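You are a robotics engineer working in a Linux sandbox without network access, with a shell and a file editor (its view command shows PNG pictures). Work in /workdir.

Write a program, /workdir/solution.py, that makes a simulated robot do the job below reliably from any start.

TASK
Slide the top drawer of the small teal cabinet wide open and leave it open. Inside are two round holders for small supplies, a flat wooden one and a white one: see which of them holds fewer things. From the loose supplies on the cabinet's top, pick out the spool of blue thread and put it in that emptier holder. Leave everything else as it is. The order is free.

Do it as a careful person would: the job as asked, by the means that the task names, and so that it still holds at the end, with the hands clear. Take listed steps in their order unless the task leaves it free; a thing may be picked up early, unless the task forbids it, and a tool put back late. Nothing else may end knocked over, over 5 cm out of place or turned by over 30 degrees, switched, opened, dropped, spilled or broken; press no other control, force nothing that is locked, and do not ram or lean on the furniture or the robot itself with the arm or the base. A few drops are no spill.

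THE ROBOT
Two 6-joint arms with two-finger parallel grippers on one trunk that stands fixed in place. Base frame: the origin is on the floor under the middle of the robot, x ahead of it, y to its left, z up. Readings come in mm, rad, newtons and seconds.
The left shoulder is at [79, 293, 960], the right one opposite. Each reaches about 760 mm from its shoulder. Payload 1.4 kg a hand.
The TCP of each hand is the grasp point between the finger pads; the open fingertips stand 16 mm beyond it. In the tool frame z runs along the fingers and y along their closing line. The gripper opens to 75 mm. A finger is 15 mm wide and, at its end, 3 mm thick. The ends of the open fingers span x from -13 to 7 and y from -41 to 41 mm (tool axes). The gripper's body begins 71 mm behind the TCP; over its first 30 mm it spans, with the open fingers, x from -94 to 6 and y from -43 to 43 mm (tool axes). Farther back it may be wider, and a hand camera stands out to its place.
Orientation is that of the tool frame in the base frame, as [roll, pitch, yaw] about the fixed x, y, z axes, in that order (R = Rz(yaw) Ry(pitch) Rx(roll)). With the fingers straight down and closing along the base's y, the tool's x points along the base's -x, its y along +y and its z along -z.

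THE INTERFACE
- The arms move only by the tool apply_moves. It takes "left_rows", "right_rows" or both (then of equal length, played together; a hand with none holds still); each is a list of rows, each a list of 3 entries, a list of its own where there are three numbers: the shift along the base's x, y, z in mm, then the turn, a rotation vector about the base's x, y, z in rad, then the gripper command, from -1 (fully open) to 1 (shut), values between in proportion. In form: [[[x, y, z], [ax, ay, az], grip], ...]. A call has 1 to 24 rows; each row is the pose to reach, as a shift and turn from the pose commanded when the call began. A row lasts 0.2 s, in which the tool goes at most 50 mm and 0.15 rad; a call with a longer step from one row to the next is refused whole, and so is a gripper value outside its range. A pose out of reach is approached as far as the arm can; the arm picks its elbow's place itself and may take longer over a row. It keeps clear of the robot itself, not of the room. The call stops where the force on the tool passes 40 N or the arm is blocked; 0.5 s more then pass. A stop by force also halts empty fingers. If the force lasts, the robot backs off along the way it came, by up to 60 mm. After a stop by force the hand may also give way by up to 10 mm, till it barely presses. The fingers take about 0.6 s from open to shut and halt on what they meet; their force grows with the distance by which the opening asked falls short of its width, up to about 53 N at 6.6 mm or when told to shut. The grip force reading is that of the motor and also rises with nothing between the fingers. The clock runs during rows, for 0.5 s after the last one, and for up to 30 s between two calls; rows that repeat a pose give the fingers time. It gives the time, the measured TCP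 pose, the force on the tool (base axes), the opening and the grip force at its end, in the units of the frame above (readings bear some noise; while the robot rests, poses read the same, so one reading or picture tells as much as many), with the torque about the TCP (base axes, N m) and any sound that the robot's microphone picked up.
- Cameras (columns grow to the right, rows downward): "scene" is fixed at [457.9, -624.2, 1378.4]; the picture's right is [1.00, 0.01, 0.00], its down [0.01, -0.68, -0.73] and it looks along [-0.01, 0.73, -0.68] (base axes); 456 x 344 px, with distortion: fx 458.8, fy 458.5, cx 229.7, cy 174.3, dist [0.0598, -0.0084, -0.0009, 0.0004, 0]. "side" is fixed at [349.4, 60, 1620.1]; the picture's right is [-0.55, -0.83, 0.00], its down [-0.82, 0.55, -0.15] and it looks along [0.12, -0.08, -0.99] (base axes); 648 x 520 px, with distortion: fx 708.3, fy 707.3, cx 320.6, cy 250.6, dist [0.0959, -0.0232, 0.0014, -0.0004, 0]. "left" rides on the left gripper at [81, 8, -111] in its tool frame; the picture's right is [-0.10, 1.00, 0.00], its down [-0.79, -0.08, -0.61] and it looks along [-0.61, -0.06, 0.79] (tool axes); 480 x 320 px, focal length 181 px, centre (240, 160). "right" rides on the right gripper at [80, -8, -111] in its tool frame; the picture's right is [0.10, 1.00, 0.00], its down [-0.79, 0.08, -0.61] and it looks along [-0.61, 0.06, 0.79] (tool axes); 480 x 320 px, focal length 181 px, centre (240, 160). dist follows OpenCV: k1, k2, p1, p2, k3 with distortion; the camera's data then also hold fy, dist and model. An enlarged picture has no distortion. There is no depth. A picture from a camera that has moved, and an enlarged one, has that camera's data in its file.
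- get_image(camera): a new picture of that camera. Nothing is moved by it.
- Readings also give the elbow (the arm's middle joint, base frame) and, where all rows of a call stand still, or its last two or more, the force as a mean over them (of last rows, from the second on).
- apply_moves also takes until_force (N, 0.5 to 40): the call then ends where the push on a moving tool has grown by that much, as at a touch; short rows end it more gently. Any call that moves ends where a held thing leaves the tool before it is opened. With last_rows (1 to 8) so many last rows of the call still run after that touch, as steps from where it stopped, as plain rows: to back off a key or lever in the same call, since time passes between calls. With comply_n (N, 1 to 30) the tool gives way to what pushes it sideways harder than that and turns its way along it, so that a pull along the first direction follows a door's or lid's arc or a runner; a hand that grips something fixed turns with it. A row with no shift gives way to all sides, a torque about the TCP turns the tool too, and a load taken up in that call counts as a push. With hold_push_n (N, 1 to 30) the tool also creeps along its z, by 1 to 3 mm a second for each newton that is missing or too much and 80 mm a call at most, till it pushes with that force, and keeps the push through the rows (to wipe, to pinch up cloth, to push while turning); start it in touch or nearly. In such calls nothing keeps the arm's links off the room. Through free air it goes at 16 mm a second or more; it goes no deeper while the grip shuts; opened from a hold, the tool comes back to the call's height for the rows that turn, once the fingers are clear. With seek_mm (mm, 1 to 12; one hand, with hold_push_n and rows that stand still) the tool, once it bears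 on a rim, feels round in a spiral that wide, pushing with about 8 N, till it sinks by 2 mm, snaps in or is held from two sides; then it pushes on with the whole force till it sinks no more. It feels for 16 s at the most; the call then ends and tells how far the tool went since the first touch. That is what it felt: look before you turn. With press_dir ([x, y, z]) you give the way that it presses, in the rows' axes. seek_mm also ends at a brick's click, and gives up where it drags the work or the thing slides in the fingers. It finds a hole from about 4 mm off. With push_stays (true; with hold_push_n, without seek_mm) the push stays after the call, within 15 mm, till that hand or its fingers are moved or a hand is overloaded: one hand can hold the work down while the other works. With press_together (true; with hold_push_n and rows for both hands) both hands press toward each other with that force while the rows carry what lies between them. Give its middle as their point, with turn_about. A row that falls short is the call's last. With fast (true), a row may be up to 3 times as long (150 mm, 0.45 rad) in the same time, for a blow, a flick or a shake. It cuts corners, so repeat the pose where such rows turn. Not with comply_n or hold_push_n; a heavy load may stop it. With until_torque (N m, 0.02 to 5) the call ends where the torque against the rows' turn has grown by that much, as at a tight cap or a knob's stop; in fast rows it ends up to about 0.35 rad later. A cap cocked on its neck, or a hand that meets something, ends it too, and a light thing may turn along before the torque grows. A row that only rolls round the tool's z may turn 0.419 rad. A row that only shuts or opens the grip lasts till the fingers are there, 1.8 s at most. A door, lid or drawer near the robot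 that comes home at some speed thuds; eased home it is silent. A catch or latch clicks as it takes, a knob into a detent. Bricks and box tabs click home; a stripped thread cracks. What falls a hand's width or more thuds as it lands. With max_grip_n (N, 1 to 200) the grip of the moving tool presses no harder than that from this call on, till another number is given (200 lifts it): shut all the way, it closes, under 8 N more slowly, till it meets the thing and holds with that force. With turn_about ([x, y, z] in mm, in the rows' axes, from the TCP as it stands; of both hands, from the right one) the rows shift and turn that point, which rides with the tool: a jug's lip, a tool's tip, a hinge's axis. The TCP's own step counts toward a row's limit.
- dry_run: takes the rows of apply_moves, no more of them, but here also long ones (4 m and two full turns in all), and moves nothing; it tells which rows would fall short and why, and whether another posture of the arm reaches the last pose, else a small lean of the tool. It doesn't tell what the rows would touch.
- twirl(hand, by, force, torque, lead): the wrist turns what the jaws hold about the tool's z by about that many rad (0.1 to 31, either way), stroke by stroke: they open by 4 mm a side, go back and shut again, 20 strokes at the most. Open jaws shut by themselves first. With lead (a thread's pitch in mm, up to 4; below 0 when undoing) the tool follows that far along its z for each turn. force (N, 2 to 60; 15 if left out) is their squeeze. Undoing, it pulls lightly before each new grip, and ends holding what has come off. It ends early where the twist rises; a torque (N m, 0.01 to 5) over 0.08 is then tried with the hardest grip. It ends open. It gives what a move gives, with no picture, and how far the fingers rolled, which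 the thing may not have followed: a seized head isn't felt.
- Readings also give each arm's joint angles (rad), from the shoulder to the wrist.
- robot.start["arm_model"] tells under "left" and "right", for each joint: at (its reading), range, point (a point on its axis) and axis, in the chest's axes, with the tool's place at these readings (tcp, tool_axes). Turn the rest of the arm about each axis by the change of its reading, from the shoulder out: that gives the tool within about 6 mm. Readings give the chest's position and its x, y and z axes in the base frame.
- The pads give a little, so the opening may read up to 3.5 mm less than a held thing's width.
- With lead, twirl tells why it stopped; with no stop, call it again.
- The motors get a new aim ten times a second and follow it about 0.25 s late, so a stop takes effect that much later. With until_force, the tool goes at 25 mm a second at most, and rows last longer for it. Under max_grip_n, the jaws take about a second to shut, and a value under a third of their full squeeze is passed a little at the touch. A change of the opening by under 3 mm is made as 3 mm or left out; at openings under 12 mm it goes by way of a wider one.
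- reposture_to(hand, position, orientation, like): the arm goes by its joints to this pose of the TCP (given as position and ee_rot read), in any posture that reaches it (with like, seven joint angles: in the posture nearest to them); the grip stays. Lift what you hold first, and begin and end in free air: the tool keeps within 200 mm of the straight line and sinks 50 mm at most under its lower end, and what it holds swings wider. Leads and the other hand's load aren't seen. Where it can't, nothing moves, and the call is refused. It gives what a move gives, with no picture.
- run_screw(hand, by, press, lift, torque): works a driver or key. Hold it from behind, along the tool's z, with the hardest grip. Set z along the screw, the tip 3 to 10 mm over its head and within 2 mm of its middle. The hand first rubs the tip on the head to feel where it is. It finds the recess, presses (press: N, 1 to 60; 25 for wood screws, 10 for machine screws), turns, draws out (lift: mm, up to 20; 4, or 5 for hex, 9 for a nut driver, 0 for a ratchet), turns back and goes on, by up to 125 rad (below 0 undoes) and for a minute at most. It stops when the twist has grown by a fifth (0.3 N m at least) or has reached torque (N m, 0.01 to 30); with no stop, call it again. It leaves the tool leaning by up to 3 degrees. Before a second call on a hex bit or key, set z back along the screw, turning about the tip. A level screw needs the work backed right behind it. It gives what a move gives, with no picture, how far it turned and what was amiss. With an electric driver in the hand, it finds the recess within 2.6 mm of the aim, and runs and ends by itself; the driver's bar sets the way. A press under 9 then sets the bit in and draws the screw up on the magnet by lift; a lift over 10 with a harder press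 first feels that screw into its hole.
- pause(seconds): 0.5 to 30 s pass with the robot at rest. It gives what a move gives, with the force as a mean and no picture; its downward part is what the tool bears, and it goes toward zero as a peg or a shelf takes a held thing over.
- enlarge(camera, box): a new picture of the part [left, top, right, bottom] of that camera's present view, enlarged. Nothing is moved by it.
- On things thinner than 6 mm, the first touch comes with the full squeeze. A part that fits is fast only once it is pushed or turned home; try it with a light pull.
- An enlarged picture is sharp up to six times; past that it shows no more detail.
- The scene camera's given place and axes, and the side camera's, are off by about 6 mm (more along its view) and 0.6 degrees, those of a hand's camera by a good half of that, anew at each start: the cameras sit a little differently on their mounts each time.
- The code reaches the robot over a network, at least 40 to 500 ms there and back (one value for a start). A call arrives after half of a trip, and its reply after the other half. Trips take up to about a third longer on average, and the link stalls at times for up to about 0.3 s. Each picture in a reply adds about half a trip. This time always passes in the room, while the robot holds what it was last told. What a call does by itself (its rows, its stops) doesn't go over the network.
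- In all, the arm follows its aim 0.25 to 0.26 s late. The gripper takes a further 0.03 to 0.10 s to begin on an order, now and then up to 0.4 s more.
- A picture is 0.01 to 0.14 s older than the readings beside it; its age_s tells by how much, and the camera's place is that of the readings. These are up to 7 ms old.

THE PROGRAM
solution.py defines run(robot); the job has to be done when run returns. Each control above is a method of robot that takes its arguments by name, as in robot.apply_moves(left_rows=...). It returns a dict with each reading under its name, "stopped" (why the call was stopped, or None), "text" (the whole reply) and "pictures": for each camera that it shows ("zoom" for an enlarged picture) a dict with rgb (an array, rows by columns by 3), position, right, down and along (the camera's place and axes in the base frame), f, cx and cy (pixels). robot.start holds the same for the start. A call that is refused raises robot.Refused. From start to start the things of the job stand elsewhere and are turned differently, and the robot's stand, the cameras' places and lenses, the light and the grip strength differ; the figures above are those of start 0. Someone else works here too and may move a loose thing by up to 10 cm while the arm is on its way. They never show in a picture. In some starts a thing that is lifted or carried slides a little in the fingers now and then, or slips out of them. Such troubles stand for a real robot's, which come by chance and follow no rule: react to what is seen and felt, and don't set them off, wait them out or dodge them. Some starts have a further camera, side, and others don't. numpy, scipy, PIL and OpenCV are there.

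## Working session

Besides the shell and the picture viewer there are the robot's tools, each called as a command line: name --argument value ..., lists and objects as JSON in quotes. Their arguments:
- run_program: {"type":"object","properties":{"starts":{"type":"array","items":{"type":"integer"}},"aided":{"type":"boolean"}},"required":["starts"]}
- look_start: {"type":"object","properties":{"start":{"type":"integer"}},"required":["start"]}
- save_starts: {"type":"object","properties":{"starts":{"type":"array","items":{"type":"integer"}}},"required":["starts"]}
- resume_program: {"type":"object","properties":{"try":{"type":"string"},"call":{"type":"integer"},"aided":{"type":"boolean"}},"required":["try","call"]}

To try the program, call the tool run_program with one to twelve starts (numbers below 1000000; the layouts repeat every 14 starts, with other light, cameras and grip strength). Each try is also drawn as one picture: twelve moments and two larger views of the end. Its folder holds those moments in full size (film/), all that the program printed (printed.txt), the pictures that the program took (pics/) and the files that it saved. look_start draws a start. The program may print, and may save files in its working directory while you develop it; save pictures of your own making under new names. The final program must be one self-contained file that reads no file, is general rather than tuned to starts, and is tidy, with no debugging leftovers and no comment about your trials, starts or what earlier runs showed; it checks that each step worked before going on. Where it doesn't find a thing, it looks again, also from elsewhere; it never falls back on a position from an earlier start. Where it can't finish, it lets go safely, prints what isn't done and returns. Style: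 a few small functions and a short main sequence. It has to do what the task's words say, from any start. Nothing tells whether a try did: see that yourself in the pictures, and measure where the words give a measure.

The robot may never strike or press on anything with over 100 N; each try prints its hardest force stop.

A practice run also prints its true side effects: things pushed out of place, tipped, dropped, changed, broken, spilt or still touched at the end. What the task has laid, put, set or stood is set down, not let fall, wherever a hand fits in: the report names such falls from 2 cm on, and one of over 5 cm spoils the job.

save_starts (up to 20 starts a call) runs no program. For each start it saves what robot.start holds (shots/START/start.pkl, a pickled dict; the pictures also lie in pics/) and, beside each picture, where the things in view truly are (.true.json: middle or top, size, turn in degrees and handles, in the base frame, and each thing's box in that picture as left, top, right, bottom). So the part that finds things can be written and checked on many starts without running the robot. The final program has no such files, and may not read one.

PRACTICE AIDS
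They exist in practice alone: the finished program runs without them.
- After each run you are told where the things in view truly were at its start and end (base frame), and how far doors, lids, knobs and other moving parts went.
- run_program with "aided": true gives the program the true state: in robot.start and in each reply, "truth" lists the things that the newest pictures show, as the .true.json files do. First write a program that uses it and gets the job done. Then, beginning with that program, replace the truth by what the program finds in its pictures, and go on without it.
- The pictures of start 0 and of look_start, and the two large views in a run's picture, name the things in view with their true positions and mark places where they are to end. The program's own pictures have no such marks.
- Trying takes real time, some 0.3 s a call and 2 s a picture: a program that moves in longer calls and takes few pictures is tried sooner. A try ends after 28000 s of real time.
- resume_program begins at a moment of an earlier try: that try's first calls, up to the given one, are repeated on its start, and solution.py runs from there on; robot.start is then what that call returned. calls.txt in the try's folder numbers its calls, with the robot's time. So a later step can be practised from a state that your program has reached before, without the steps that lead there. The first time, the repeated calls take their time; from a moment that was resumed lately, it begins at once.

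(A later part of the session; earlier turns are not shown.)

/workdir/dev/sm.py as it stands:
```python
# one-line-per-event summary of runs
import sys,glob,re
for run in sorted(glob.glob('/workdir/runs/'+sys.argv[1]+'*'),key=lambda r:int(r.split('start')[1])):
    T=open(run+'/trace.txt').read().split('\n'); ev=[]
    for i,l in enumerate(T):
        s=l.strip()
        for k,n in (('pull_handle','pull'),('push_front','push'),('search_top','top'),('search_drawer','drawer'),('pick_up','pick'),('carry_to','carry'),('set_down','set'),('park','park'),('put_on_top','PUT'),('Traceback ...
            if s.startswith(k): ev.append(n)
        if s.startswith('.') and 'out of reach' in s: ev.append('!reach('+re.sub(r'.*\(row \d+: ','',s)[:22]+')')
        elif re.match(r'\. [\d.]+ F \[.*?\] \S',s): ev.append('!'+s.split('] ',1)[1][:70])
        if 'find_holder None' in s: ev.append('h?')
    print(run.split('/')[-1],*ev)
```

run_program --starts '[81,95,109,55,56,57,58,59,61,63,64,65]'

```text
start 81: the program ran to its end; ended at 196 s after 112 calls; force stops 0; side effects: none; picture: runs/023_start81/film.png
truly, at the start (base frame, mm): top stationery cabinet drawer middle [728.0, -40.0, 537.0], slid to 0.0 (shut 0.0, open 315.0); thread spool middle [652.0, 75.0, 641.0], turned 152.0 degrees; embossing folder lid middle [462.0, -375.0, 810.0], turned to -0.0 degrees (shut 0.0, open 78.0); press bed middle [466.0, -375.0, 804.0], slid to 0.0 (shut 0.0, open 165.0); cream note paper middle [305.0, -400.0, 760.0], its own corners [[251.0, -330.0, 760.0], [251.0, -470.0, 760.0], [359.0, -470.0, 760.0], [359.0, -330.0, 760.0]], 100% lying open; crank embossing press middle [550.0, -375.0, 822.0], turned -90.0 degrees; press crank middle [550.0, -477.0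, 891.0], turned to 0.0 degrees (shut 0.0, open 360.0)
truly, at the end (base frame, mm): top stationery cabinet drawer middle [427.0, -40.0, 537.0], slid to 300.9 (shut 0.0, open 315.0); thread spool middle [426.0, -82.0, 545.0], turned 123.0 degrees; button dish middle [426.0, -89.0, 526.0], turned -91.0 degrees; cream note paper middle [305.0, -400.0, 760.0], its own corners [[251.0, -330.0, 760.0], [251.0, -470.0, 760.0], [359.0, -470.0, 760.0], [359.0, -330.0, 760.0]], 100% lying open; embossing folder lid middle [462.0, -375.0, 810.0], turned to -0.0 degrees (shut 0.0, open 78.0); press bed middle [466.0, -375.0, 804.0], slid to 0.0 (shut 0.0, open 165.0); steel roller middle [550.0, -375.0, 829.0], turned to 0.0 degrees (shut 0.0, open 360.0); crank embossing press middle [550.0, -375.0, 822.0], turned -90.0 degrees; press crank middle [550.0, -477.0, 891.0], turned to 0.0 degrees (shut 0.0, open 360.0)
truly, parts that move: top stationery cabinet drawer slides from 0 (shut) to 315 (open) mm: 0 at the start, 0 to 300.9 on the way, 300.9 at the end; embossing folder lid turns from 0 (shut) to 78 (open) degrees: -0 at the start, -0 to -0 on the way, -0 at the end; press bed slides from 0 (shut) to 165 (open) mm: 0 at the start, 0 to 0 on the way, 0 at the end; press crank turns from 0 (shut) to 360 (open) degrees: 0 at the start, 0 to 0 on the way, 0 at the end; second stationery cabinet drawer slides from 0 (shut) to 315 (open) mm: 0 at the start, 0 to 0 on the way, 0 at the end; third stationery cabinet drawer slides from 0 (shut) to 315 (open) mm: 0 at the start, 0 to 0 on the way, 0 at the end; fourth stationery cabinet drawer slides from 0 (shut) to 315 (open) mm: 0 at the start, 0 to 0 on the way, 0 at the end; fifth stationery cabinet drawer slides from 0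 (shut) to 315 (open) mm: 0 at the start, 0 to 0 on the way, 0 at the end
The wooden holder has 3 things, the white one 0.
Done: the drawer is open by 309 mm and the spool is in the white holder.

start 95: the program ran to its end; ended at 238 s after 166 calls; force stops 0; side effects: none; picture: runs/023_start95/film.png
truly, at the start (base frame, mm): top stationery cabinet drawer middle [728.0, -40.0, 537.0], slid to 0.0 (shut 0.0, open 315.0); thread spool middle [652.0, 75.0, 641.0], turned 152.0 degrees; embossing folder lid middle [462.0, -375.0, 810.0], turned to -0.0 degrees (shut 0.0, open 78.0); press bed middle [466.0, -375.0, 804.0], slid to 0.0 (shut 0.0, open 165.0); cream note paper middle [305.0, -400.0, 760.0], its own corners [[251.0, -330.0, 760.0], [251.0, -470.0, 760.0], [359.0, -470.0, 760.0], [359.0, -330.0, 760.0]], 100% lying open; steel roller middle [550.0, -375.0, 829.0], turned to 0.0 degrees (shut 0.0, open 360.0); crank embossing press middle [550.0, -375.0, 822.0], turned -90.0 degrees; press crank middle [550.0, -477.0, 891.0], turned to 0.0 degrees (shut 0.0, open 360.0)
truly, at the end (base frame, mm): top stationery cabinet drawer middle [428.0, -40.0, 537.0], slid to 299.2 (shut 0.0, open 315.0); thread spool middle [432.0, -89.0, 545.0], turned 134.0 degrees; button dish middle [428.0, -89.0, 526.0], turned -91.0 degrees; cream note paper middle [305.0, -400.0, 760.0], its own corners [[251.0, -330.0, 760.0], [251.0, -470.0, 760.0], [359.0, -470.0, 760.0], [359.0, -330.0, 760.0]], 100% lying open; embossing folder lid middle [462.0, -375.0, 810.0], turned to -0.0 degrees (shut 0.0, open 78.0); press bed middle [466.0, -375.0, 804.0], slid to 0.0 (shut 0.0, open 165.0); steel roller middle [550.0, -375.0, 829.0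], turned to 0.0 degrees (shut 0.0, open 360.0); crank embossing press middle [550.0, -375.0, 822.0], turned -90.0 degrees; press crank middle [550.0, -477.0, 891.0], turned to 0.0 degrees (shut 0.0, open 360.0)
truly, parts that move: top stationery cabinet drawer slides from 0 (shut) to 315 (open) mm: 0 at the start, 0 to 299.2 on the way, 299.2 at the end; embossing folder lid turns from 0 (shut) to 78 (open) degrees: -0 at the start, -0 to -0 on the way, -0 at the end; press bed slides from 0 (shut) to 165 (open) mm: 0 at the start, 0 to 0 on the way, 0 at the end; steel roller turns from 0 (shut) to 360 (open) degrees: 0 at the start, 0 to 0 on the way, 0 at the end; press crank turns from 0 (shut) to 360 (open) degrees: 0 at the start, 0 to 0 on the way, 0 at the end; second stationery cabinet drawer slides from 0 (shut) to 315 (open) mm: 0 at the start, 0 to 0 on the way, 0 at the end; third stationery cabinet drawer slides from 0 (shut) to 315 (open) mm: 0 at the start, 0 to 0 on the way, 0 at the end; fourth stationery cabinet drawer slides from 0 (shut) to 315 (open) mm: 0 at the start, 0 to 0 on the way, 0 at the end
The wooden holder has 3 things, the white one 0.
Done: the drawer is open by 301 mm and the spool is in the white holder.

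start 109: the program ran to its end; ended at 214 s after 128 calls; force stops 0; side effects: none; picture: runs/023_start109/film.png
truly, at the start (base frame, mm): top stationery cabinet drawer middle [728.0, -40.0, 537.0], slid to 0.0 (shut 0.0, open 315.0); thread spool middle [652.0, 75.0, 641.0], turned 152.0 degrees; embossing folder lid middle [462.0, -375.0, 810.0], turned to -0.0 degrees (shut 0.0, open 78.0); press bed middle [466.0, -375.0, 804.0], slid to 0.0 (shut 0.0, open 165.0); steel roller middle [550.0, -375.0, 829.0], turned to 0.0 degrees (shut 0.0, open 360.0); crank embossing press middle [550.0, -375.0, 822.0], turned -90.0 degrees; cream note paper middle [305.0, -400.0, 760.0], its own corners [[251.0, -330.0, 760.0], [251.0, -470.0, 760.0], [359.0, -470.0, 760.0], [359.0, -330.0, 760.0]], 100% lying open; press crank middle [550.0, -477.0, 891.0], turned to 0.0 degrees (shut 0.0, open 360.0); eraser middle [670.0, -57.0, 626.0], turned -90.0 degrees; glue stick middle [750.0, -67.0, 668.0], turned -90.0 degrees
truly, at the end (base frame, mm): top stationery cabinet drawer middle [428.0, -40.0, 537.0], slid to 299.3 (shut 0.0, open 315.0); thread spool middle [426.0, -83.0, 545.0], turned 123.0 degrees; button dish middle [428.0, -89.0, 526.0], turned -91.0 degrees; cream note paper middle [305.0, -400.0, 760.0], its own corners [[251.0, -330.0, 760.0], [251.0, -470.0, 760.0], [359.0, -470.0, 760.0], [359.0, -330.0, 760.0]], 100% lying open; embossing folder lid middle [462.0, -375.0, 810.0], turned to -0.0 degrees (shut 0.0, open 78.0); press bed middle [466.0, -375.0, 804.0], slid to 0.0 (shut 0.0, open 165.0); steel roller middle [550.0, -375.0, 829.0], turned to 0.0 degrees (shut 0.0, open 360.0); crank embossing press middle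 [550.0, -375.0, 822.0], turned -90.0 degrees; press crank middle [550.0, -477.0, 891.0], turned to 0.0 degrees (shut 0.0, open 360.0)
truly, parts that move: top stationery cabinet drawer slides from 0 (shut) to 315 (open) mm: 0 at the start, 0 to 299.3 on the way, 299.3 at the end; embossing folder lid turns from 0 (shut) to 78 (open) degrees: -0 at the start, -0 to -0 on the way, -0 at the end; press bed slides from 0 (shut) to 165 (open) mm: 0 at the start, 0 to 0 on the way, 0 at the end; steel roller turns from 0 (shut) to 360 (open) degrees: 0 at the start, 0 to 0 on the way, 0 at the end; press crank turns from 0 (shut) to 360 (open) degrees: 0 at the start, 0 to 0 on the way, 0 at the end; second stationery cabinet drawer slides from 0 (shut) to 315 (open) mm: 0 at the start, 0 to 0 on the way, 0 at the end; third stationery cabinet drawer slides from 0 (shut) to 315 (open) mm: 0 at the start, 0 to 0 on the way, 0 at the end; fourth stationery cabinet drawer slides from 0 (shut) to 315 (open) mm: 0 at the start, 0 to 0 on the way, 0 at the end
The wooden holder has 3 things, the white one 0.
Done: the drawer is open by 306 mm and the spool is in the white holder.

start 55: the program ran to its end; ended at 144 s after 88 calls; force stops 0; side effects: none; picture: runs/023_start55/film.png
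truly, at the start (base frame, mm): top stationery cabinet drawer middle [678.0, 10.0, 537.0], slid to 0.0 (shut 0.0, open 315.0); thread spool middle [617.0, 133.0, 641.0], turned -99.0 degrees; embossing folder lid middle [412.0, -325.0, 810.0], turned to -0.0 degrees (shut 0.0, open 78.0); press bed middle [416.0, -325.0, 804.0], slid to 0.0 (shut 0.0, open 165.0); steel roller middle [500.0, -325.0, 829.0], turned to 0.0 degrees (shut 0.0, open 360.0); crank embossing press middle [500.0, -325.0, 822.0], turned -90.0 degrees; cream note paper middle [255.0, -350.0, 760.0], its own corners [[201.0, -280.0, 760.0], [201.0, -420.0, 760.0], [309.0, -420.0, 760.0], [309.0, -280.0, 760.0]], 100% lying open; press crank middle [500.0, -427.0, 891.0], turned to 0.0 degrees (shut 0.0, open 360.0); eraser middle [620.0, -86.0, 626.0], turned -90.0 degrees; glue stick middle [700.0, -96.0, 668.0], turned -90.0 degrees; pink washi tape roll middle [710.0, 14.0, 627.0], turned -90.0 degrees
truly, at the end (base frame, mm): top stationery cabinet drawer middle [365.0, 10.0, 537.0], slid to 312.4 (shut 0.0, open 315.0); thread spool middle [332.0, -31.0, 545.0], turned -99.0 degrees; button dish middle [329.0, -35.0, 526.0], turned -90.0 degrees; embossing folder lid middle [412.0, -325.0, 810.0], turned to -0.0 degrees (shut 0.0, open 78.0); press bed middle [416.0, -325.0, 804.0], slid to 0.0 (shut 0.0, open 165.0); cream note paper middle [255.0, -350.0, 760.0], its own corners [[201.0, -280.0, 760.0], [201.0, -420.0, 760.0], [309.0, -420.0, 760.0], [309.0, -280.0, 760.0]], 100% lying open; steel roller middle [500.0, -325.0, 829.0], turned to 0.0 degrees (shut 0.0, open 360.0); press crank middle [500.0, -427.0, 891.0], turned to 0.0 degrees (shut 0.0, open 360.0); crank embossing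 press middle [500.0, -325.0, 822.0], turned -90.0 degrees; punch lever middle [585.0, -580.0, 833.0], turned to -0.0 degrees (shut 0.0, open 15.0); punch catch drawer middle [549.0, -580.0, 767.0], slid to 0.0 (shut 0.0, open 100.0)
truly, parts that move: top stationery cabinet drawer slides from 0 (shut) to 315 (open) mm: 0 at the start, 0 to 312.4 on the way, 312.4 at the end; embossing folder lid turns from 0 (shut) to 78 (open) degrees: -0 at the start, -0 to -0 on the way, -0 at the end; press bed slides from 0 (shut) to 165 (open) mm: 0 at the start, 0 to 0 on the way, 0 at the end; steel roller turns from 0 (shut) to 360 (open) degrees: 0 at the start, 0 to 0 on the way, 0 at the end; press crank turns from 0 (shut) to 360 (open) degrees: 0 at the start, 0 to 0 on the way, 0 at the end; second stationery cabinet drawer slides from 0 (shut) to 315 (open) mm: 0 at the start, 0 to 0 on the way, 0 at the end; third stationery cabinet drawer slides from 0 (shut) to 315 (open) mm: 0 at the start, 0 to 0 on the way, 0 at the end; fourth stationery cabinet drawer slides from 0 (shut) to 315 (open) mm: 0 at the start, 0 to 0 on the way, 0 at the end
The wooden holder has 3 things, the white one 0.
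Done: the drawer is open by 313 mm and the spool is in the white holder.

start 56: the program ran to its end; ended at 124 s after 91 calls; force stops 0; side effects: none; picture: runs/023_start56/film.png
truly, at the start (base frame, mm): top stationery cabinet drawer middle [678.0, -40.0, 537.0], slid to 0.0 (shut 0.0, open 315.0); thread spool middle [619.0, 67.0, 641.0], turned -17.0 degrees; embossing folder lid middle [412.0, -375.0, 810.0], turned to -0.0 degrees (shut 0.0, open 78.0); press bed middle [416.0, -375.0, 804.0], slid to 0.0 (shut 0.0, open 165.0); steel roller middle [500.0, -375.0, 829.0], turned to 0.0 degrees (shut 0.0, open 360.0); crank embossing press middle [500.0, -375.0, 822.0], turned -90.0 degrees; press crank middle [500.0, -477.0, 891.0], turned to 0.0 degrees (shut 0.0, open 360.0); cream note paper middle [255.0, -400.0, 760.0], its own corners [[201.0, -330.0, 760.0], [201.0, -470.0, 760.0], [309.0, -470.0, 760.0], [309.0, -330.0, 760.0]], 100% lying open; eraser middle [620.0, -39.0, 626.0], turned -90.0 degrees; pink washi tape roll middle [710.0, 61.0, 627.0], turned -90.0 degrees; glue stick middle [700.0, -49.0, 668.0], turned -90.0 degrees; punch lever middle [585.0, -630.0, 833.0], turned to -0.0 degrees (shut 0.0, open 15.0); punch catch drawer middle [549.0, -630.0, 767.0], slid to 0.0 (shut 0.0, open 100.0)
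truly, at the end (base frame, mm): top stationery cabinet drawer middle [370.0, -40.0, 537.0], slid to 307.3 (shut 0.0, open 315.0); thread spool middle [447.0, -51.0, 545.0], turned -48.0 degrees; button dish middle [444.0, -52.0, 526.0], turned 176.0 degrees; embossing folder lid middle [412.0, -375.0, 810.0], turned to -0.0 degrees (shut 0.0, open 78.0); press bed middle [416.0, -375.0, 804.0], slid to 0.0 (shut 0.0, open 165.0); cream note paper middle [255.0, -400.0, 760.0], its own corners [[201.0, -330.0, 760.0], [201.0, -470.0, 760.0], [309.0, -470.0, 760.0], [309.0, -330.0, 760.0]], 100% lying open; steel roller middle [500.0, -375.0, 829.0], turned to 0.0 degrees (shut 0.0, open 360.0); crank embossing press middle [500.0, -375.0, 822.0], turned -90.0 degrees; press crank middle [500.0, -477.0, 891.0], turned to 0.0 degrees (shut 0.0, open 360.0)
truly, parts that move: top stationery cabinet drawer slides from 0 (shut) to 315 (open) mm: 0 at the start, 0 to 307.3 on the way, 307.3 at the end; embossing folder lid turns from 0 (shut) to 78 (open) degrees: -0 at the start, -0 to -0 on the way, -0 at the end; press bed slides from 0 (shut) to 165 (open) mm: 0 at the start, 0 to 0 on the way, 0 at the end; steel roller turns from 0 (shut) to 360 (open) degrees: 0 at the start, 0 to 0 on the way, 0 at the end; press crank turns from 0 (shut) to 360 (open) degrees: 0 at the start, 0 to 0 on the way, 0 at the end; punch lever turns from 0 (shut) to 15 (open) degrees: -0 at the start, -0 to -0 on the way, -0 at the end; punch catch drawer slides from 0 (shut) to 100 (open) mm: 0 at the start, 0 to 0 on the way, 0 at the end; second stationery cabinet drawer slides from 0 (shut) to 315 (open) mm: 0 at the start, 0 to 0 on the way, 0 at the end
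The wooden holder has 3 things, the white one 0.
Done: the drawer is open by 313 mm and the spool is in the white holder.

start 57: the program ran to its end; ended at 113 s after 90 calls; force stops 0; side effects: none; picture: runs/023_start57/film.png
truly, at the start (base frame, mm): top stationery cabinet drawer middle [678.0, 10.0, 537.0], slid to 0.0 (shut 0.0, open 315.0); thread spool middle [584.0, 105.0, 641.0], turned 113.0 degrees; embossing folder lid middle [412.0, -325.0, 810.0], turned to -0.0 degrees (shut 0.0, open 78.0); press bed middle [416.0, -325.0, 804.0], slid to 0.0 (shut 0.0, open 165.0); steel roller middle [500.0, -325.0, 829.0], turned to 0.0 degrees (shut 0.0, open 360.0); crank embossing press middle [500.0, -325.0, 822.0], turned -90.0 degrees; cream note paper middle [255.0, -350.0, 760.0], its own corners [[201.0, -280.0, 760.0], [201.0, -420.0, 760.0], [309.0, -420.0, 760.0], [309.0, -280.0, 760.0]], 100% lying open; eraser middle [620.0, -93.0, 626.0], turned -90.0 degrees; glue stick middle [700.0, -103.0, 668.0], turned -90.0 degrees
truly, at the end (base frame, mm): top stationery cabinet drawer middle [374.0, 10.0, 537.0], slid to 303.1 (shut 0.0, open 315.0); thread spool middle [339.0, -31.0, 545.0], turned 113.0 degrees; button dish middle [338.0, -35.0, 526.0], turned -90.0 degrees; embossing folder lid middle [412.0, -325.0, 810.0], turned to -0.0 degrees (shut 0.0, open 78.0); press bed middle [416.0, -325.0, 804.0], slid to 0.0 (shut 0.0, open 165.0); cream note paper middle [255.0, -350.0, 760.0], its own corners [[201.0, -280.0, 760.0], [201.0, -420.0, 760.0], [309.0, -420.0, 760.0], [309.0, -280.0, 760.0]], 100% lying open; steel roller middle [500.0, -325.0, 829.0], turned to 0.0 degrees (shut 0.0, open 360.0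); crank embossing press middle [500.0, -325.0, 822.0], turned -90.0 degrees; punch lever middle [585.0, -580.0, 833.0], turned to -0.0 degrees (shut 0.0, open 15.0); punch catch drawer middle [549.0, -580.0, 767.0], slid to 0.0 (shut 0.0, open 100.0)
truly, parts that move: top stationery cabinet drawer slides from 0 (shut) to 315 (open) mm: 0 at the start, 0 to 303.1 on the way, 303.1 at the end; embossing folder lid turns from 0 (shut) to 78 (open) degrees: -0 at the start, -0 to -0 on the way, -0 at the end; press bed slides from 0 (shut) to 165 (open) mm: 0 at the start, 0 to 0 on the way, 0 at the end; steel roller turns from 0 (shut) to 360 (open) degrees: 0 at the start, 0 to 0 on the way, 0 at the end; second stationery cabinet drawer slides from 0 (shut) to 315 (open) mm: 0 at the start, 0 to 0 on the way, 0 at the end; third stationery cabinet drawer slides from 0 (shut) to 315 (open) mm: 0 at the start, 0 to 0 on the way, 0 at the end; fourth stationery cabinet drawer slides from 0 (shut) to 315 (open) mm: 0 at the start, 0 to 0 on the way, 0 at the end; fifth stationery cabinet drawer slides from 0 (shut) to 315 (open) mm: 0 at the start, 0 to 0 on the way, 0 at the end
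The wooden holder has 3 things, the white one 0.
Done: the drawer is open by 310 mm and the spool is in the white holder.

start 58: the program ran to its end; ended at 105 s after 76 calls; force stops 0; side effects: none; picture: runs/023_start58/film.png
truly, at the start (base frame, mm): top stationery cabinet drawer middle [543.0, 416.0, 537.0], slid to 0.0 (shut 0.0, open 315.0); thread spool middle [529.0, 407.0, 641.0], turned 137.0 degrees; cream note paper middle [499.0, -138.0, 760.0], its own corners [[411.0, -126.0, 760.0], [510.0, -225.0, 760.0], [586.0, -149.0, 760.0], [487.0, -50.0, 760.0]], 100% lying open; embossing folder lid middle [592.0, -9.0, 810.0], turned to -0.0 degrees (shut 0.0, open 78.0); press bed middle [595.0, -6.0, 804.0], slid to 0.0 (shut 0.0, open 165.0); crank embossing press middle [654.0, 53.0, 822.0], turned -45.0 degrees
truly, at the end (base frame, mm): top stationery cabinet drawer middle [328.0, 201.0, 537.0], slid to 303.6 (shut 0.0, open 315.0); thread spool middle [416.0, 235.0, 545.0], turned 137.0 degrees; button dish middle [416.0, 239.0, 526.0], turned -134.0 degrees; cream note paper middle [499.0, -138.0, 760.0], its own corners [[411.0, -126.0, 760.0], [510.0, -225.0, 760.0], [586.0, -149.0, 760.0], [487.0, -50.0, 760.0]], 100% lying open; button middle [263.0, 234.0, 543.0], turned -45.0 degrees; button middle [275.0, 200.0, 543.0], turned -45.0 degrees; button middle [243.0, 210.0, 543.0], turned -45.0 degrees; lid middle [263.0, 213.0, 528.0], turned -45.0 degrees; embossing folder lid middle [592.0, -9.0, 810.0], turned to -0.0 degrees (shut 0.0, open 78.0)
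truly, parts that move: top stationery cabinet drawer slides from 0 (shut) to 315 (open) mm: 0 at the start, 0 to 303.6 on the way, 303.6 at the end; embossing folder lid turns from 0 (shut) to 78 (open) degrees: -0 at the start, -0 to -0 on the way, -0 at the end; press bed slides from 0 (shut) to 165 (open) mm: 0 at the start, 0 to 0 on the way, 0 at the end; second stationery cabinet drawer slides from 0 (shut) to 315 (open) mm: 0 at the start, 0 to 0 on the way, 0 at the end; third stationery cabinet drawer slides from 0 (shut) to 315 (open) mm: 0 at the start, 0 to 0 on the way, 0 at the end; fourth stationery cabinet drawer slides from 0 (shut) to 315 (open) mm: 0 at the start, 0 to 0 on the way, 0 at the end; fifth stationery cabinet drawer slides from 0 (shut) to 315 (open) mm: 0 at the start, 0 to 0 on the way, 0 at the end; press crank turns from 0 (shut) to 360 (open) degrees: 0 at the start, 0 to 0 on the way, 0 at the end
The wooden holder has 3 things, the white one 0.
Done: the drawer is open by 305 mm and the spool is in the white holder.

start 59: the program ran to its end; ended at 107 s after 88 calls; force stops 0; side effects: none; picture: runs/023_start59/film.png
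truly, at the start (base frame, mm): top stationery cabinet drawer middle [628.0, 10.0, 537.0], slid to 0.0 (shut 0.0, open 315.0); thread spool middle [538.0, 102.0, 641.0], turned -141.0 degrees; embossing folder lid middle [362.0, -325.0, 810.0], turned to -0.0 degrees (shut 0.0, open 78.0); press bed middle [366.0, -325.0, 804.0], slid to 0.0 (shut 0.0, open 165.0); steel roller middle [450.0, -325.0, 829.0], turned to 0.0 degrees (shut 0.0, open 360.0); crank embossing press middle [450.0, -325.0, 822.0], turned -90.0 degrees; cream note paper middle [205.0, -350.0, 760.0], its own corners [[151.0, -280.0, 760.0], [151.0, -420.0, 760.0], [259.0, -420.0, 760.0], [259.0, -280.0, 760.0]], 100% lying open; press crank middle [450.0, -427.0, 891.0], turned to 0.0 degrees (shut 0.0, open 360.0); eraser middle [612.0, -50.0, 626.0], turned -90.0 degrees
truly, at the end (base frame, mm): top stationery cabinet drawer middle [316.0, 10.0, 537.0], slid to 311.3 (shut 0.0, open 315.0); thread spool middle [283.0, -33.0, 545.0], turned -141.0 degrees; button dish middle [280.0, -35.0, 526.0], turned -90.0 degrees; embossing folder lid middle [362.0, -325.0, 810.0], turned to -0.0 degrees (shut 0.0, open 78.0); press bed middle [366.0, -325.0, 804.0], slid to 0.0 (shut 0.0, open 165.0); steel roller middle [450.0, -325.0, 829.0], turned to 0.0 degrees (shut 0.0, open 360.0); press crank middle [450.0, -427.0, 891.0], turned to 0.0 degrees (shut 0.0, open 360.0); cream note paper middle [205.0, -350.0, 760.0], its own corners [[151.0, -280.0, 760.0], [151.0, -420.0, 760.0], [259.0, -420.0, 760.0], [259.0, -280.0, 760.0]], 100% lying open; crank embossing press middle [450.0, -325.0, 822.0], turned -90.0 degrees; punch lever middle [535.0, -580.0, 833.0], turned to -0.0 degrees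 (shut 0.0, open 15.0); punch catch drawer middle [499.0, -580.0, 767.0], slid to 0.0 (shut 0.0, open 100.0); lever circle punch middle [525.0, -580.0, 794.0], turned -90.0 degrees
truly, parts that move: top stationery cabinet drawer slides from 0 (shut) to 315 (open) mm: 0 at the start, 0 to 311.3 on the way, 311.3 at the end; embossing folder lid turns from 0 (shut) to 78 (open) degrees: -0 at the start, -0 to -0 on the way, -0 at the end; press bed slides from 0 (shut) to 165 (open) mm: 0 at the start, 0 to 0 on the way, 0 at the end; steel roller turns from 0 (shut) to 360 (open) degrees: 0 at the start, 0 to 0 on the way, 0 at the end; press crank turns from 0 (shut) to 360 (open) degrees: 0 at the start, 0 to 0 on the way, 0 at the end; second stationery cabinet drawer slides from 0 (shut) to 315 (open) mm: 0 at the start, 0 to 0 on the way, 0 at the end; third stationery cabinet drawer slides from 0 (shut) to 315 (open) mm: 0 at the start, 0 to 0 on the way, 0 at the end; fourth stationery cabinet drawer slides from 0 (shut) to 315 (open) mm: 0 at the start, 0 to 0 on the way, 0 at the end
The wooden holder has 3 things, the white one 0.
Done: the drawer is open by 316 mm and the spool is in the white holder.

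start 61: the program ran to its end; ended at 112 s after 88 calls; force stops 0; side effects: none; picture: runs/023_start61/film.png
truly, at the start (base frame, mm): top stationery cabinet drawer middle [628.0, -40.0, 537.0], slid to 0.0 (shut 0.0, open 315.0); thread spool middle [548.0, -16.0, 641.0], turned 17.0 degrees; steel roller middle [450.0, -375.0, 829.0], turned to 0.0 degrees (shut 0.0, open 360.0); crank embossing press middle [450.0, -375.0, 822.0], turned -90.0 degrees; embossing folder lid middle [362.0, -375.0, 810.0], turned to -0.0 degrees (shut 0.0, open 78.0); press bed middle [366.0, -375.0, 804.0], slid to 0.0 (shut 0.0, open 165.0); eraser middle [624.0, -100.0, 626.0], turned -90.0 degrees; glue stick middle [704.0, -110.0, 668.0], turned -90.0 degrees; blue washi tape roll middle [710.0, -500.0, 779.0], turned -90.0 degrees; wooden tape spindle middle [710.0, -500.0, 810.0], turned -90.0 degrees; pink washi tape roll middle [714.0, 0.0, 627.0], turned -90.0 degrees
truly, at the end (base frame, mm): top stationery cabinet drawer middle [321.0, -40.0, 537.0], slid to 306.7 (shut 0.0, open 315.0); thread spool middle [288.0, -88.0, 545.0], turned 17.0 degrees; button dish middle [284.0, -85.0, 526.0], turned -90.0 degrees; embossing folder lid middle [362.0, -375.0, 810.0], turned to -0.0 degrees (shut 0.0, open 78.0); press bed middle [366.0, -375.0, 804.0], slid to 0.0 (shut 0.0, open 165.0); steel roller middle [450.0, -375.0, 829.0], turned to 0.0 degrees (shut 0.0, open 360.0); crank embossing press middle [450.0, -375.0, 822.0], turned -90.0 degrees; cream note paper middle [205.0, -400.0, 760.0], its own corners [[151.0, -330.0, 760.0], [151.0, -470.0, 760.0], [259.0, -470.0, 760.0], [259.0, -330.0, 760.0]], 100% lying open; press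 crank middle [450.0, -477.0, 891.0], turned to 0.0 degrees (shut 0.0, open 360.0); punch lever middle [535.0, -630.0, 833.0], turned to -0.0 degrees (shut 0.0, open 15.0); punch catch drawer middle [499.0, -630.0, 767.0], slid to 0.0 (shut 0.0, open 100.0)
truly, parts that move: top stationery cabinet drawer slides from 0 (shut) to 315 (open) mm: 0 at the start, 0 to 306.7 on the way, 306.7 at the end; steel roller turns from 0 (shut) to 360 (open) degrees: 0 at the start, 0 to 0 on the way, 0 at the end; embossing folder lid turns from 0 (shut) to 78 (open) degrees: -0 at the start, -0 to -0 on the way, -0 at the end; press bed slides from 0 (shut) to 165 (open) mm: 0 at the start, 0 to 0 on the way, 0 at the end; second stationery cabinet drawer slides from 0 (shut) to 315 (open) mm: 0 at the start, 0 to 0 on the way, 0 at the end; third stationery cabinet drawer slides from 0 (shut) to 315 (open) mm: 0 at the start, 0 to 0 on the way, 0 at the end; fourth stationery cabinet drawer slides from 0 (shut) to 315 (open) mm: 0 at the start, 0 to 0 on the way, 0 at the end; fifth stationery cabinet drawer slides from 0 (shut) to 315 (open) mm: 0 at the start, 0 to 0 on the way, 0 at the end
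The wooden holder has 3 things, the white one 0.
Done: the drawer is open by 316 mm and the spool is in the white holder.

start 63: the program ran to its end; ended at 97 s after 79 calls; force stops 0; side effects: none; picture: runs/023_start63/film.png
truly, at the start (base frame, mm): top stationery cabinet drawer middle [522.0, -507.0, 537.0], slid to 0.0 (shut 0.0, open 315.0); thread spool middle [597.0, -409.0, 641.0], turned -146.0 degrees; embossing folder lid middle [97.0, -557.0, 810.0], turned to -0.0 degrees (shut 0.0, open 78.0); press bed middle [100.0, -559.0, 804.0], slid to 0.0 (shut 0.0, open 165.0); crank embossing press middle [159.0, -619.0, 822.0], turned -135.0 degrees; cream note paper middle [-32.0, -463.0, 760.0], its own corners [[-21.0, -375.0, 760.0], [-120.0, -474.0, 760.0], [-43.0, -551.0, 760.0], [56.0, -452.0, 760.0]], 100% lying open; eraser middle [515.0, -586.0, 626.0], turned -135.0 degrees; glue stick middle [565.0, -650.0, 668.0], turned -135.0 degrees
truly, at the end (base frame, mm): top stationery cabinet drawer middle [303.0, -289.0, 537.0], slid to 308.9 (shut 0.0, open 315.0); thread spool middle [354.0, -359.0, 545.0], turned -161.0 degrees; button dish middle [354.0, -361.0, 526.0], turned 49.0 degrees; embossing folder lid middle [97.0, -557.0, 810.0], turned to -0.0 degrees (shut 0.0, open 78.0); press bed middle [100.0, -559.0, 804.0], slid to 0.0 (shut 0.0, open 165.0); crank embossing press middle [159.0, -619.0, 822.0], turned -135.0 degrees; cream note paper middle [-32.0, -463.0, 760.0], its own corners [[-21.0, -375.0, 760.0], [-120.0, -474.0, 760.0], [-43.0, -551.0, 760.0], [56.0, -452.0, 760.0]], 100% lying open; button middle [303.0, -236.0, 543.0], turned -135.0 degrees; button middle [337.0, -224.0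, 543.0], turned -135.0 degrees; button middle [313.0, -204.0, 543.0], turned -135.0 degrees; lid middle [315.0, -224.0, 528.0], turned -135.0 degrees
truly, parts that move: top stationery cabinet drawer slides from 0 (shut) to 315 (open) mm: 0 at the start, 0 to 308.9 on the way, 308.9 at the end; embossing folder lid turns from 0 (shut) to 78 (open) degrees: -0 at the start, -0 to -0 on the way, -0 at the end; press bed slides from 0 (shut) to 165 (open) mm: 0 at the start, 0 to 0 on the way, 0 at the end; second stationery cabinet drawer slides from 0 (shut) to 315 (open) mm: 0 at the start, 0 to 0 on the way, 0 at the end; third stationery cabinet drawer slides from 0 (shut) to 315 (open) mm: 0 at the start, 0 to 0 on the way, 0 at the end; fourth stationery cabinet drawer slides from 0 (shut) to 315 (open) mm: 0 at the start, 0 to 0 on the way, 0 at the end; fifth stationery cabinet drawer slides from 0 (shut) to 315 (open) mm: 0 at the start, 0 to 0 on the way, 0 at the end
The wooden holder has 3 things, the white one 0.
Done: the drawer is open by 311 mm and the spool is in the white holder.

start 64: the program ran to its end; ended at 101 s after 82 calls; force stops 0; side effects: none; picture: runs/023_start64/film.png
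truly, at the start (base frame, mm): top stationery cabinet drawer middle [678.0, -40.0, 537.0], slid to 0.0 (shut 0.0, open 315.0); thread spool middle [572.0, -28.0, 641.0], turned 85.0 degrees; embossing folder lid middle [412.0, -375.0, 810.0], turned to -0.0 degrees (shut 0.0, open 78.0); press bed middle [416.0, -375.0, 804.0], slid to 0.0 (shut 0.0, open 165.0); cream note paper middle [255.0, -400.0, 760.0], its own corners [[201.0, -330.0, 760.0], [201.0, -470.0, 760.0], [309.0, -470.0, 760.0], [309.0, -330.0, 760.0]], 100% lying open; steel roller middle [500.0, -375.0, 829.0], turned to 0.0 degrees (shut 0.0, open 360.0); crank embossing press middle [500.0, -375.0, 822.0], turned -90.0 degrees; press crank middle [500.0, -477.0, 891.0], turned to 0.0 degrees (shut 0.0, open 360.0); eraser middle [674.0, -100.0, 626.0], turned -90.0 degrees
truly, at the end (base frame, mm): top stationery cabinet drawer middle [372.0, -40.0, 537.0], slid to 305.2 (shut 0.0, open 315.0); thread spool middle [334.0, -85.0, 545.0], turned 67.0 degrees; button dish middle [336.0, -85.0, 526.0], turned -90.0 degrees; embossing folder lid middle [412.0, -375.0, 810.0], turned to -0.0 degrees (shut 0.0, open 78.0); press bed middle [416.0, -375.0, 804.0], slid to 0.0 (shut 0.0, open 165.0); cream note paper middle [255.0, -400.0, 760.0], its own corners [[201.0, -330.0, 760.0], [201.0, -470.0, 760.0], [309.0, -470.0, 760.0], [309.0, -330.0, 760.0]], 100% lying open; steel roller middle [500.0, -375.0, 829.0], turned to 0.0 degrees (shut 0.0, open 360.0); crank embossing press middle [500.0, -375.0, 822.0], turned -90.0 degrees; press crank middle [500.0, -477.0, 891.0], turned to 0.0 degrees (shut 0.0, open 360.0)
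truly, parts that move: top stationery cabinet drawer slides from 0 (shut) to 315 (open) mm: 0 at the start, 0 to 305.2 on the way, 305.2 at the end; embossing folder lid turns from 0 (shut) to 78 (open) degrees: -0 at the start, -0 to -0 on the way, -0 at the end; press bed slides from 0 (shut) to 165 (open) mm: 0 at the start, 0 to 0 on the way, 0 at the end; steel roller turns from 0 (shut) to 360 (open) degrees: 0 at the start, 0 to 0 on the way, 0 at the end; press crank turns from 0 (shut) to 360 (open) degrees: 0 at the start, 0 to 0 on the way, 0 at the end; second stationery cabinet drawer slides from 0 (shut) to 315 (open) mm: 0 at the start, 0 to 0 on the way, 0 at the end; third stationery cabinet drawer slides from 0 (shut) to 315 (open) mm: 0 at the start, 0 to 0 on the way, 0 at the end; fourth stationery cabinet drawer slides from 0 (shut) to 315 (open) mm: 0 at the start, 0 to 0 on the way, 0 at the end
The wooden holder has 3 things, the white one 0.
Done: the drawer is open by 310 mm and the spool is in the white holder.

start 65: the program ran to its end; ended at 123 s after 80 calls; force stops 0; side effects: none; picture: runs/023_start65/film.png
truly, at the start (base frame, mm): top stationery cabinet drawer middle [678.0, 10.0, 537.0], slid to 0.0 (shut 0.0, open 315.0); thread spool middle [602.0, 15.0, 641.0], turned -80.0 degrees; embossing folder lid middle [412.0, -325.0, 810.0], turned to -0.0 degrees (shut 0.0, open 78.0); press bed middle [416.0, -325.0, 804.0], slid to 0.0 (shut 0.0, open 165.0); steel roller middle [500.0, -325.0, 829.0], turned to 0.0 degrees (shut 0.0, open 360.0); crank embossing press middle [500.0, -325.0, 822.0], turned -90.0 degrees; cream note paper middle [255.0, -350.0, 760.0], its own corners [[201.0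, -280.0, 760.0], [201.0, -420.0, 760.0], [309.0, -420.0, 760.0], [309.0, -280.0, 760.0]], 100% lying open; press crank middle [500.0, -427.0, 891.0], turned to 0.0 degrees (shut 0.0, open 360.0); eraser middle [655.0, -50.0, 626.0], turned -90.0 degrees; glue stick middle [735.0, -60.0, 668.0], turned -90.0 degrees
truly, at the end (base frame, mm): top stationery cabinet drawer middle [375.0, 10.0, 537.0], slid to 302.2 (shut 0.0, open 315.0); thread spool middle [339.0, -28.0, 545.0], turned -64.0 degrees; button dish middle [339.0, -35.0, 526.0], turned -90.0 degrees; embossing folder lid middle [412.0, -325.0, 810.0], turned to -0.0 degrees (shut 0.0, open 78.0); press bed middle [416.0, -325.0, 804.0], slid to 0.0 (shut 0.0, open 165.0); cream note paper middle [255.0, -350.0, 760.0], its own corners [[201.0, -280.0, 760.0], [201.0, -420.0, 760.0], [309.0, -420.0, 760.0], [309.0, -280.0, 760.0]], 100% lying open; steel roller middle [500.0, -325.0, 829.0], turned to 0.0 degrees (shut 0.0, open 360.0); press crank middle [500.0, -427.0, 891.0], turned to 0.0 degrees (shut 0.0, open 360.0); crank embossing press middle [500.0, -325.0, 822.0], turned -90.0 degrees; punch lever middle [585.0, -580.0, 833.0], turned to -0.0 degrees (shut 0.0, open 15.0); punch catch drawer middle [549.0, -580.0, 767.0], slid to 0.0 (shut 0.0, open 100.0)
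truly, parts that move: top stationery cabinet drawer slides from 0 (shut) to 315 (open) mm: 0 at the start, 0 to 302.2 on the way, 302.2 at the end; embossing folder lid turns from 0 (shut) to 78 (open) degrees: -0 at the start, -0 to -0 on the way, -0 at the end; press bed slides from 0 (shut) to 165 (open) mm: 0 at the start, 0 to 0 on the way, 0 at the end; steel roller turns from 0 (shut) to 360 (open) degrees: 0 at the start, 0 to 0 on the way, 0 at the end; press crank turns from 0 (shut) to 360 (open) degrees: 0 at the start, 0 to 0 on the way, 0 at the end; punch lever turns from 0 (shut) to 15 (open) degrees: -0 at the start, -0 to -0 on the way, -0 at the end; punch catch drawer slides from 0 (shut) to 100 (open) mm: 0 at the start, 0 to 0 on the way, 0 at the end; second stationery cabinet drawer slides from 0 (shut) to 315 (open) mm: 0 at the start, 0 to 0 on the way, 0 at the end
The wooden holder has 3 things, the white one 0.
Done: the drawer is open by 308 mm and the spool is in the white holder.
```

```bash
cd /workdir; python3 dev/sm.py 023; grep -n -E "=> (Holder|Spool|None|True|False|<)|plan_release|plan_grasp|put_on_top|pick_up|holder_moved|find_holder|spot_spool|things_in|search_" runs/023_start95/trace.txt | grep -v " at <" | cut -c1-170 | head -90
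```

```text
023_start55 park pull push top pick carry h? set top park
023_start56 park pull push top park top pick carry set park
023_start57 park pull push top pick carry h? set top park
023_start58 park pull push top pick carry set park
023_start59 park pull push top pick carry set top park
023_start61 park pull push top pick carry set park
023_start63 park pull push top pick carry set park
023_start64 park pull push top pick carry h? set park
023_start65 park pull push top pick carry set park
023_start81 park pull push top park top pick carry PUT set top pick carry set park !reach(the arm can't take tha)
023_start95 park pull push top park top pick carry PUT set top pick top park top pick carry PUT set top pick carry set park
023_start109 park pull pull push top park top pick carry PUT set top pick carry set park !reach(the arm can't take tha)
89:     => find_holder Holder[white, [-146.4  -45.   539. ], 51] 
90:     => find_holder Holder[wooden, [-183.4   58.   539. ], 42] 
93:   => things_in [] 
95:   => things_in None 
102:     => find_holder Holder[white, [-144.4  -51.   539. ], 50] 
103:     => find_holder Holder[wooden, [-184.4   53.   539. ], 41] 
106:   => things_in [] 
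108:   => things_in [[-17.6  15.7   0. ],[ -1.  -14.9   0. ],[14.3 18.1  0. ]] 
110: search_top Cell 
116:   spot_spool right View 
141: search_top Cell 
147:   spot_spool left View 
163: plan_grasp left Spool[[ 89.5 110.5 639.8], [0. 0. 1.]] 
165: pick_up left Spool[[ 89.5 110.5 639.8], [0. 0. 1.]] <[ 88.2 110.5 645.3] z[ 77.   0. -64.]> 
171:   spot_spool left View 
186:   spot_spool left View 
200:   plan_release left [-144.4  -51.   523. ] 
201:   put_on_top left 
202:     plan_release left [ 72. 100. 620.] 
221: search_top Cell 
227:   spot_spool left View 
243: plan_grasp left Spool[[ 75.4 101.1 641.5], [0. 0. 1.]] 
245: pick_up left Spool[[ 75.4 101.1 641.5], [0. 0. 1.]] <[ 74.1 101.1 647. ] z[ 77.   0. -64.]> 
251:   spot_spool left View 
263:   spot_spool left View 
268: search_top Cell 
274:   spot_spool left View 
292: plan_grasp left Spool[[142.7  43.8 641.2], [0. 0. 1.]] 
301: search_top Cell 
307:   spot_spool right View 
325: plan_grasp right Spool[[145.9  46.6 641.6], [0. 0. 1.]] 
327: pick_up right Spool[[145.9  46.6 641.6], [0. 0. 1.]] <[136.4  43.2 660.1] z[ 88.  32. -34.]> 
333:   spot_spool right View 
345:   spot_spool right View 
371:   plan_release right [-144.4  -51.   523. ] 
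372:   put_on_top right 
373:     plan_release right [  72. -100.  620.] 
398: search_top Cell 
404:   spot_spool right View 
422: plan_grasp right Spool[[ 82.8 -90.5 637.6], [0. 0. 1.]] 
424: pick_up right Spool[[ 82.8 -90.5 637.6], [0. 0. 1.]] <[ 81.2 -90.5 649.5] z[ 57.   0. -82.]> 
430:   spot_spool right View 
442:   spot_spool right View 
456:   plan_release right [-144.4  -51.   523. ] 
466:   holder_moved Cell View white 
467:     => find_holder Holder[white, [-146.4  -49.   539. ], 50] 
469:   plan_release right [-144.4  -51.   523. ] 
479:   holder_moved Cell View white 
480:     => find_holder Holder[white, [-146.4  -49.   539. ], 50] 
482:   plan_release right [-144.4  -51.   523. ] 
504:   => find_holder Holder[white, [-144.3  -49.   539. ], 50] 
505:   => find_holder Holder[wooden, [-181.3   53.   539. ], 42] 
508: => things_in [[0.6 3.  0. ],[  3.4 -12.9   0. ],[19.2 -2.4  0. ],[11.2 16.3  0. ]] 
510: => things_in [[ -1.3 -15.7   0. ],[-17.6  14.4   0. ],[13.8 17.5  0. ]] 
```

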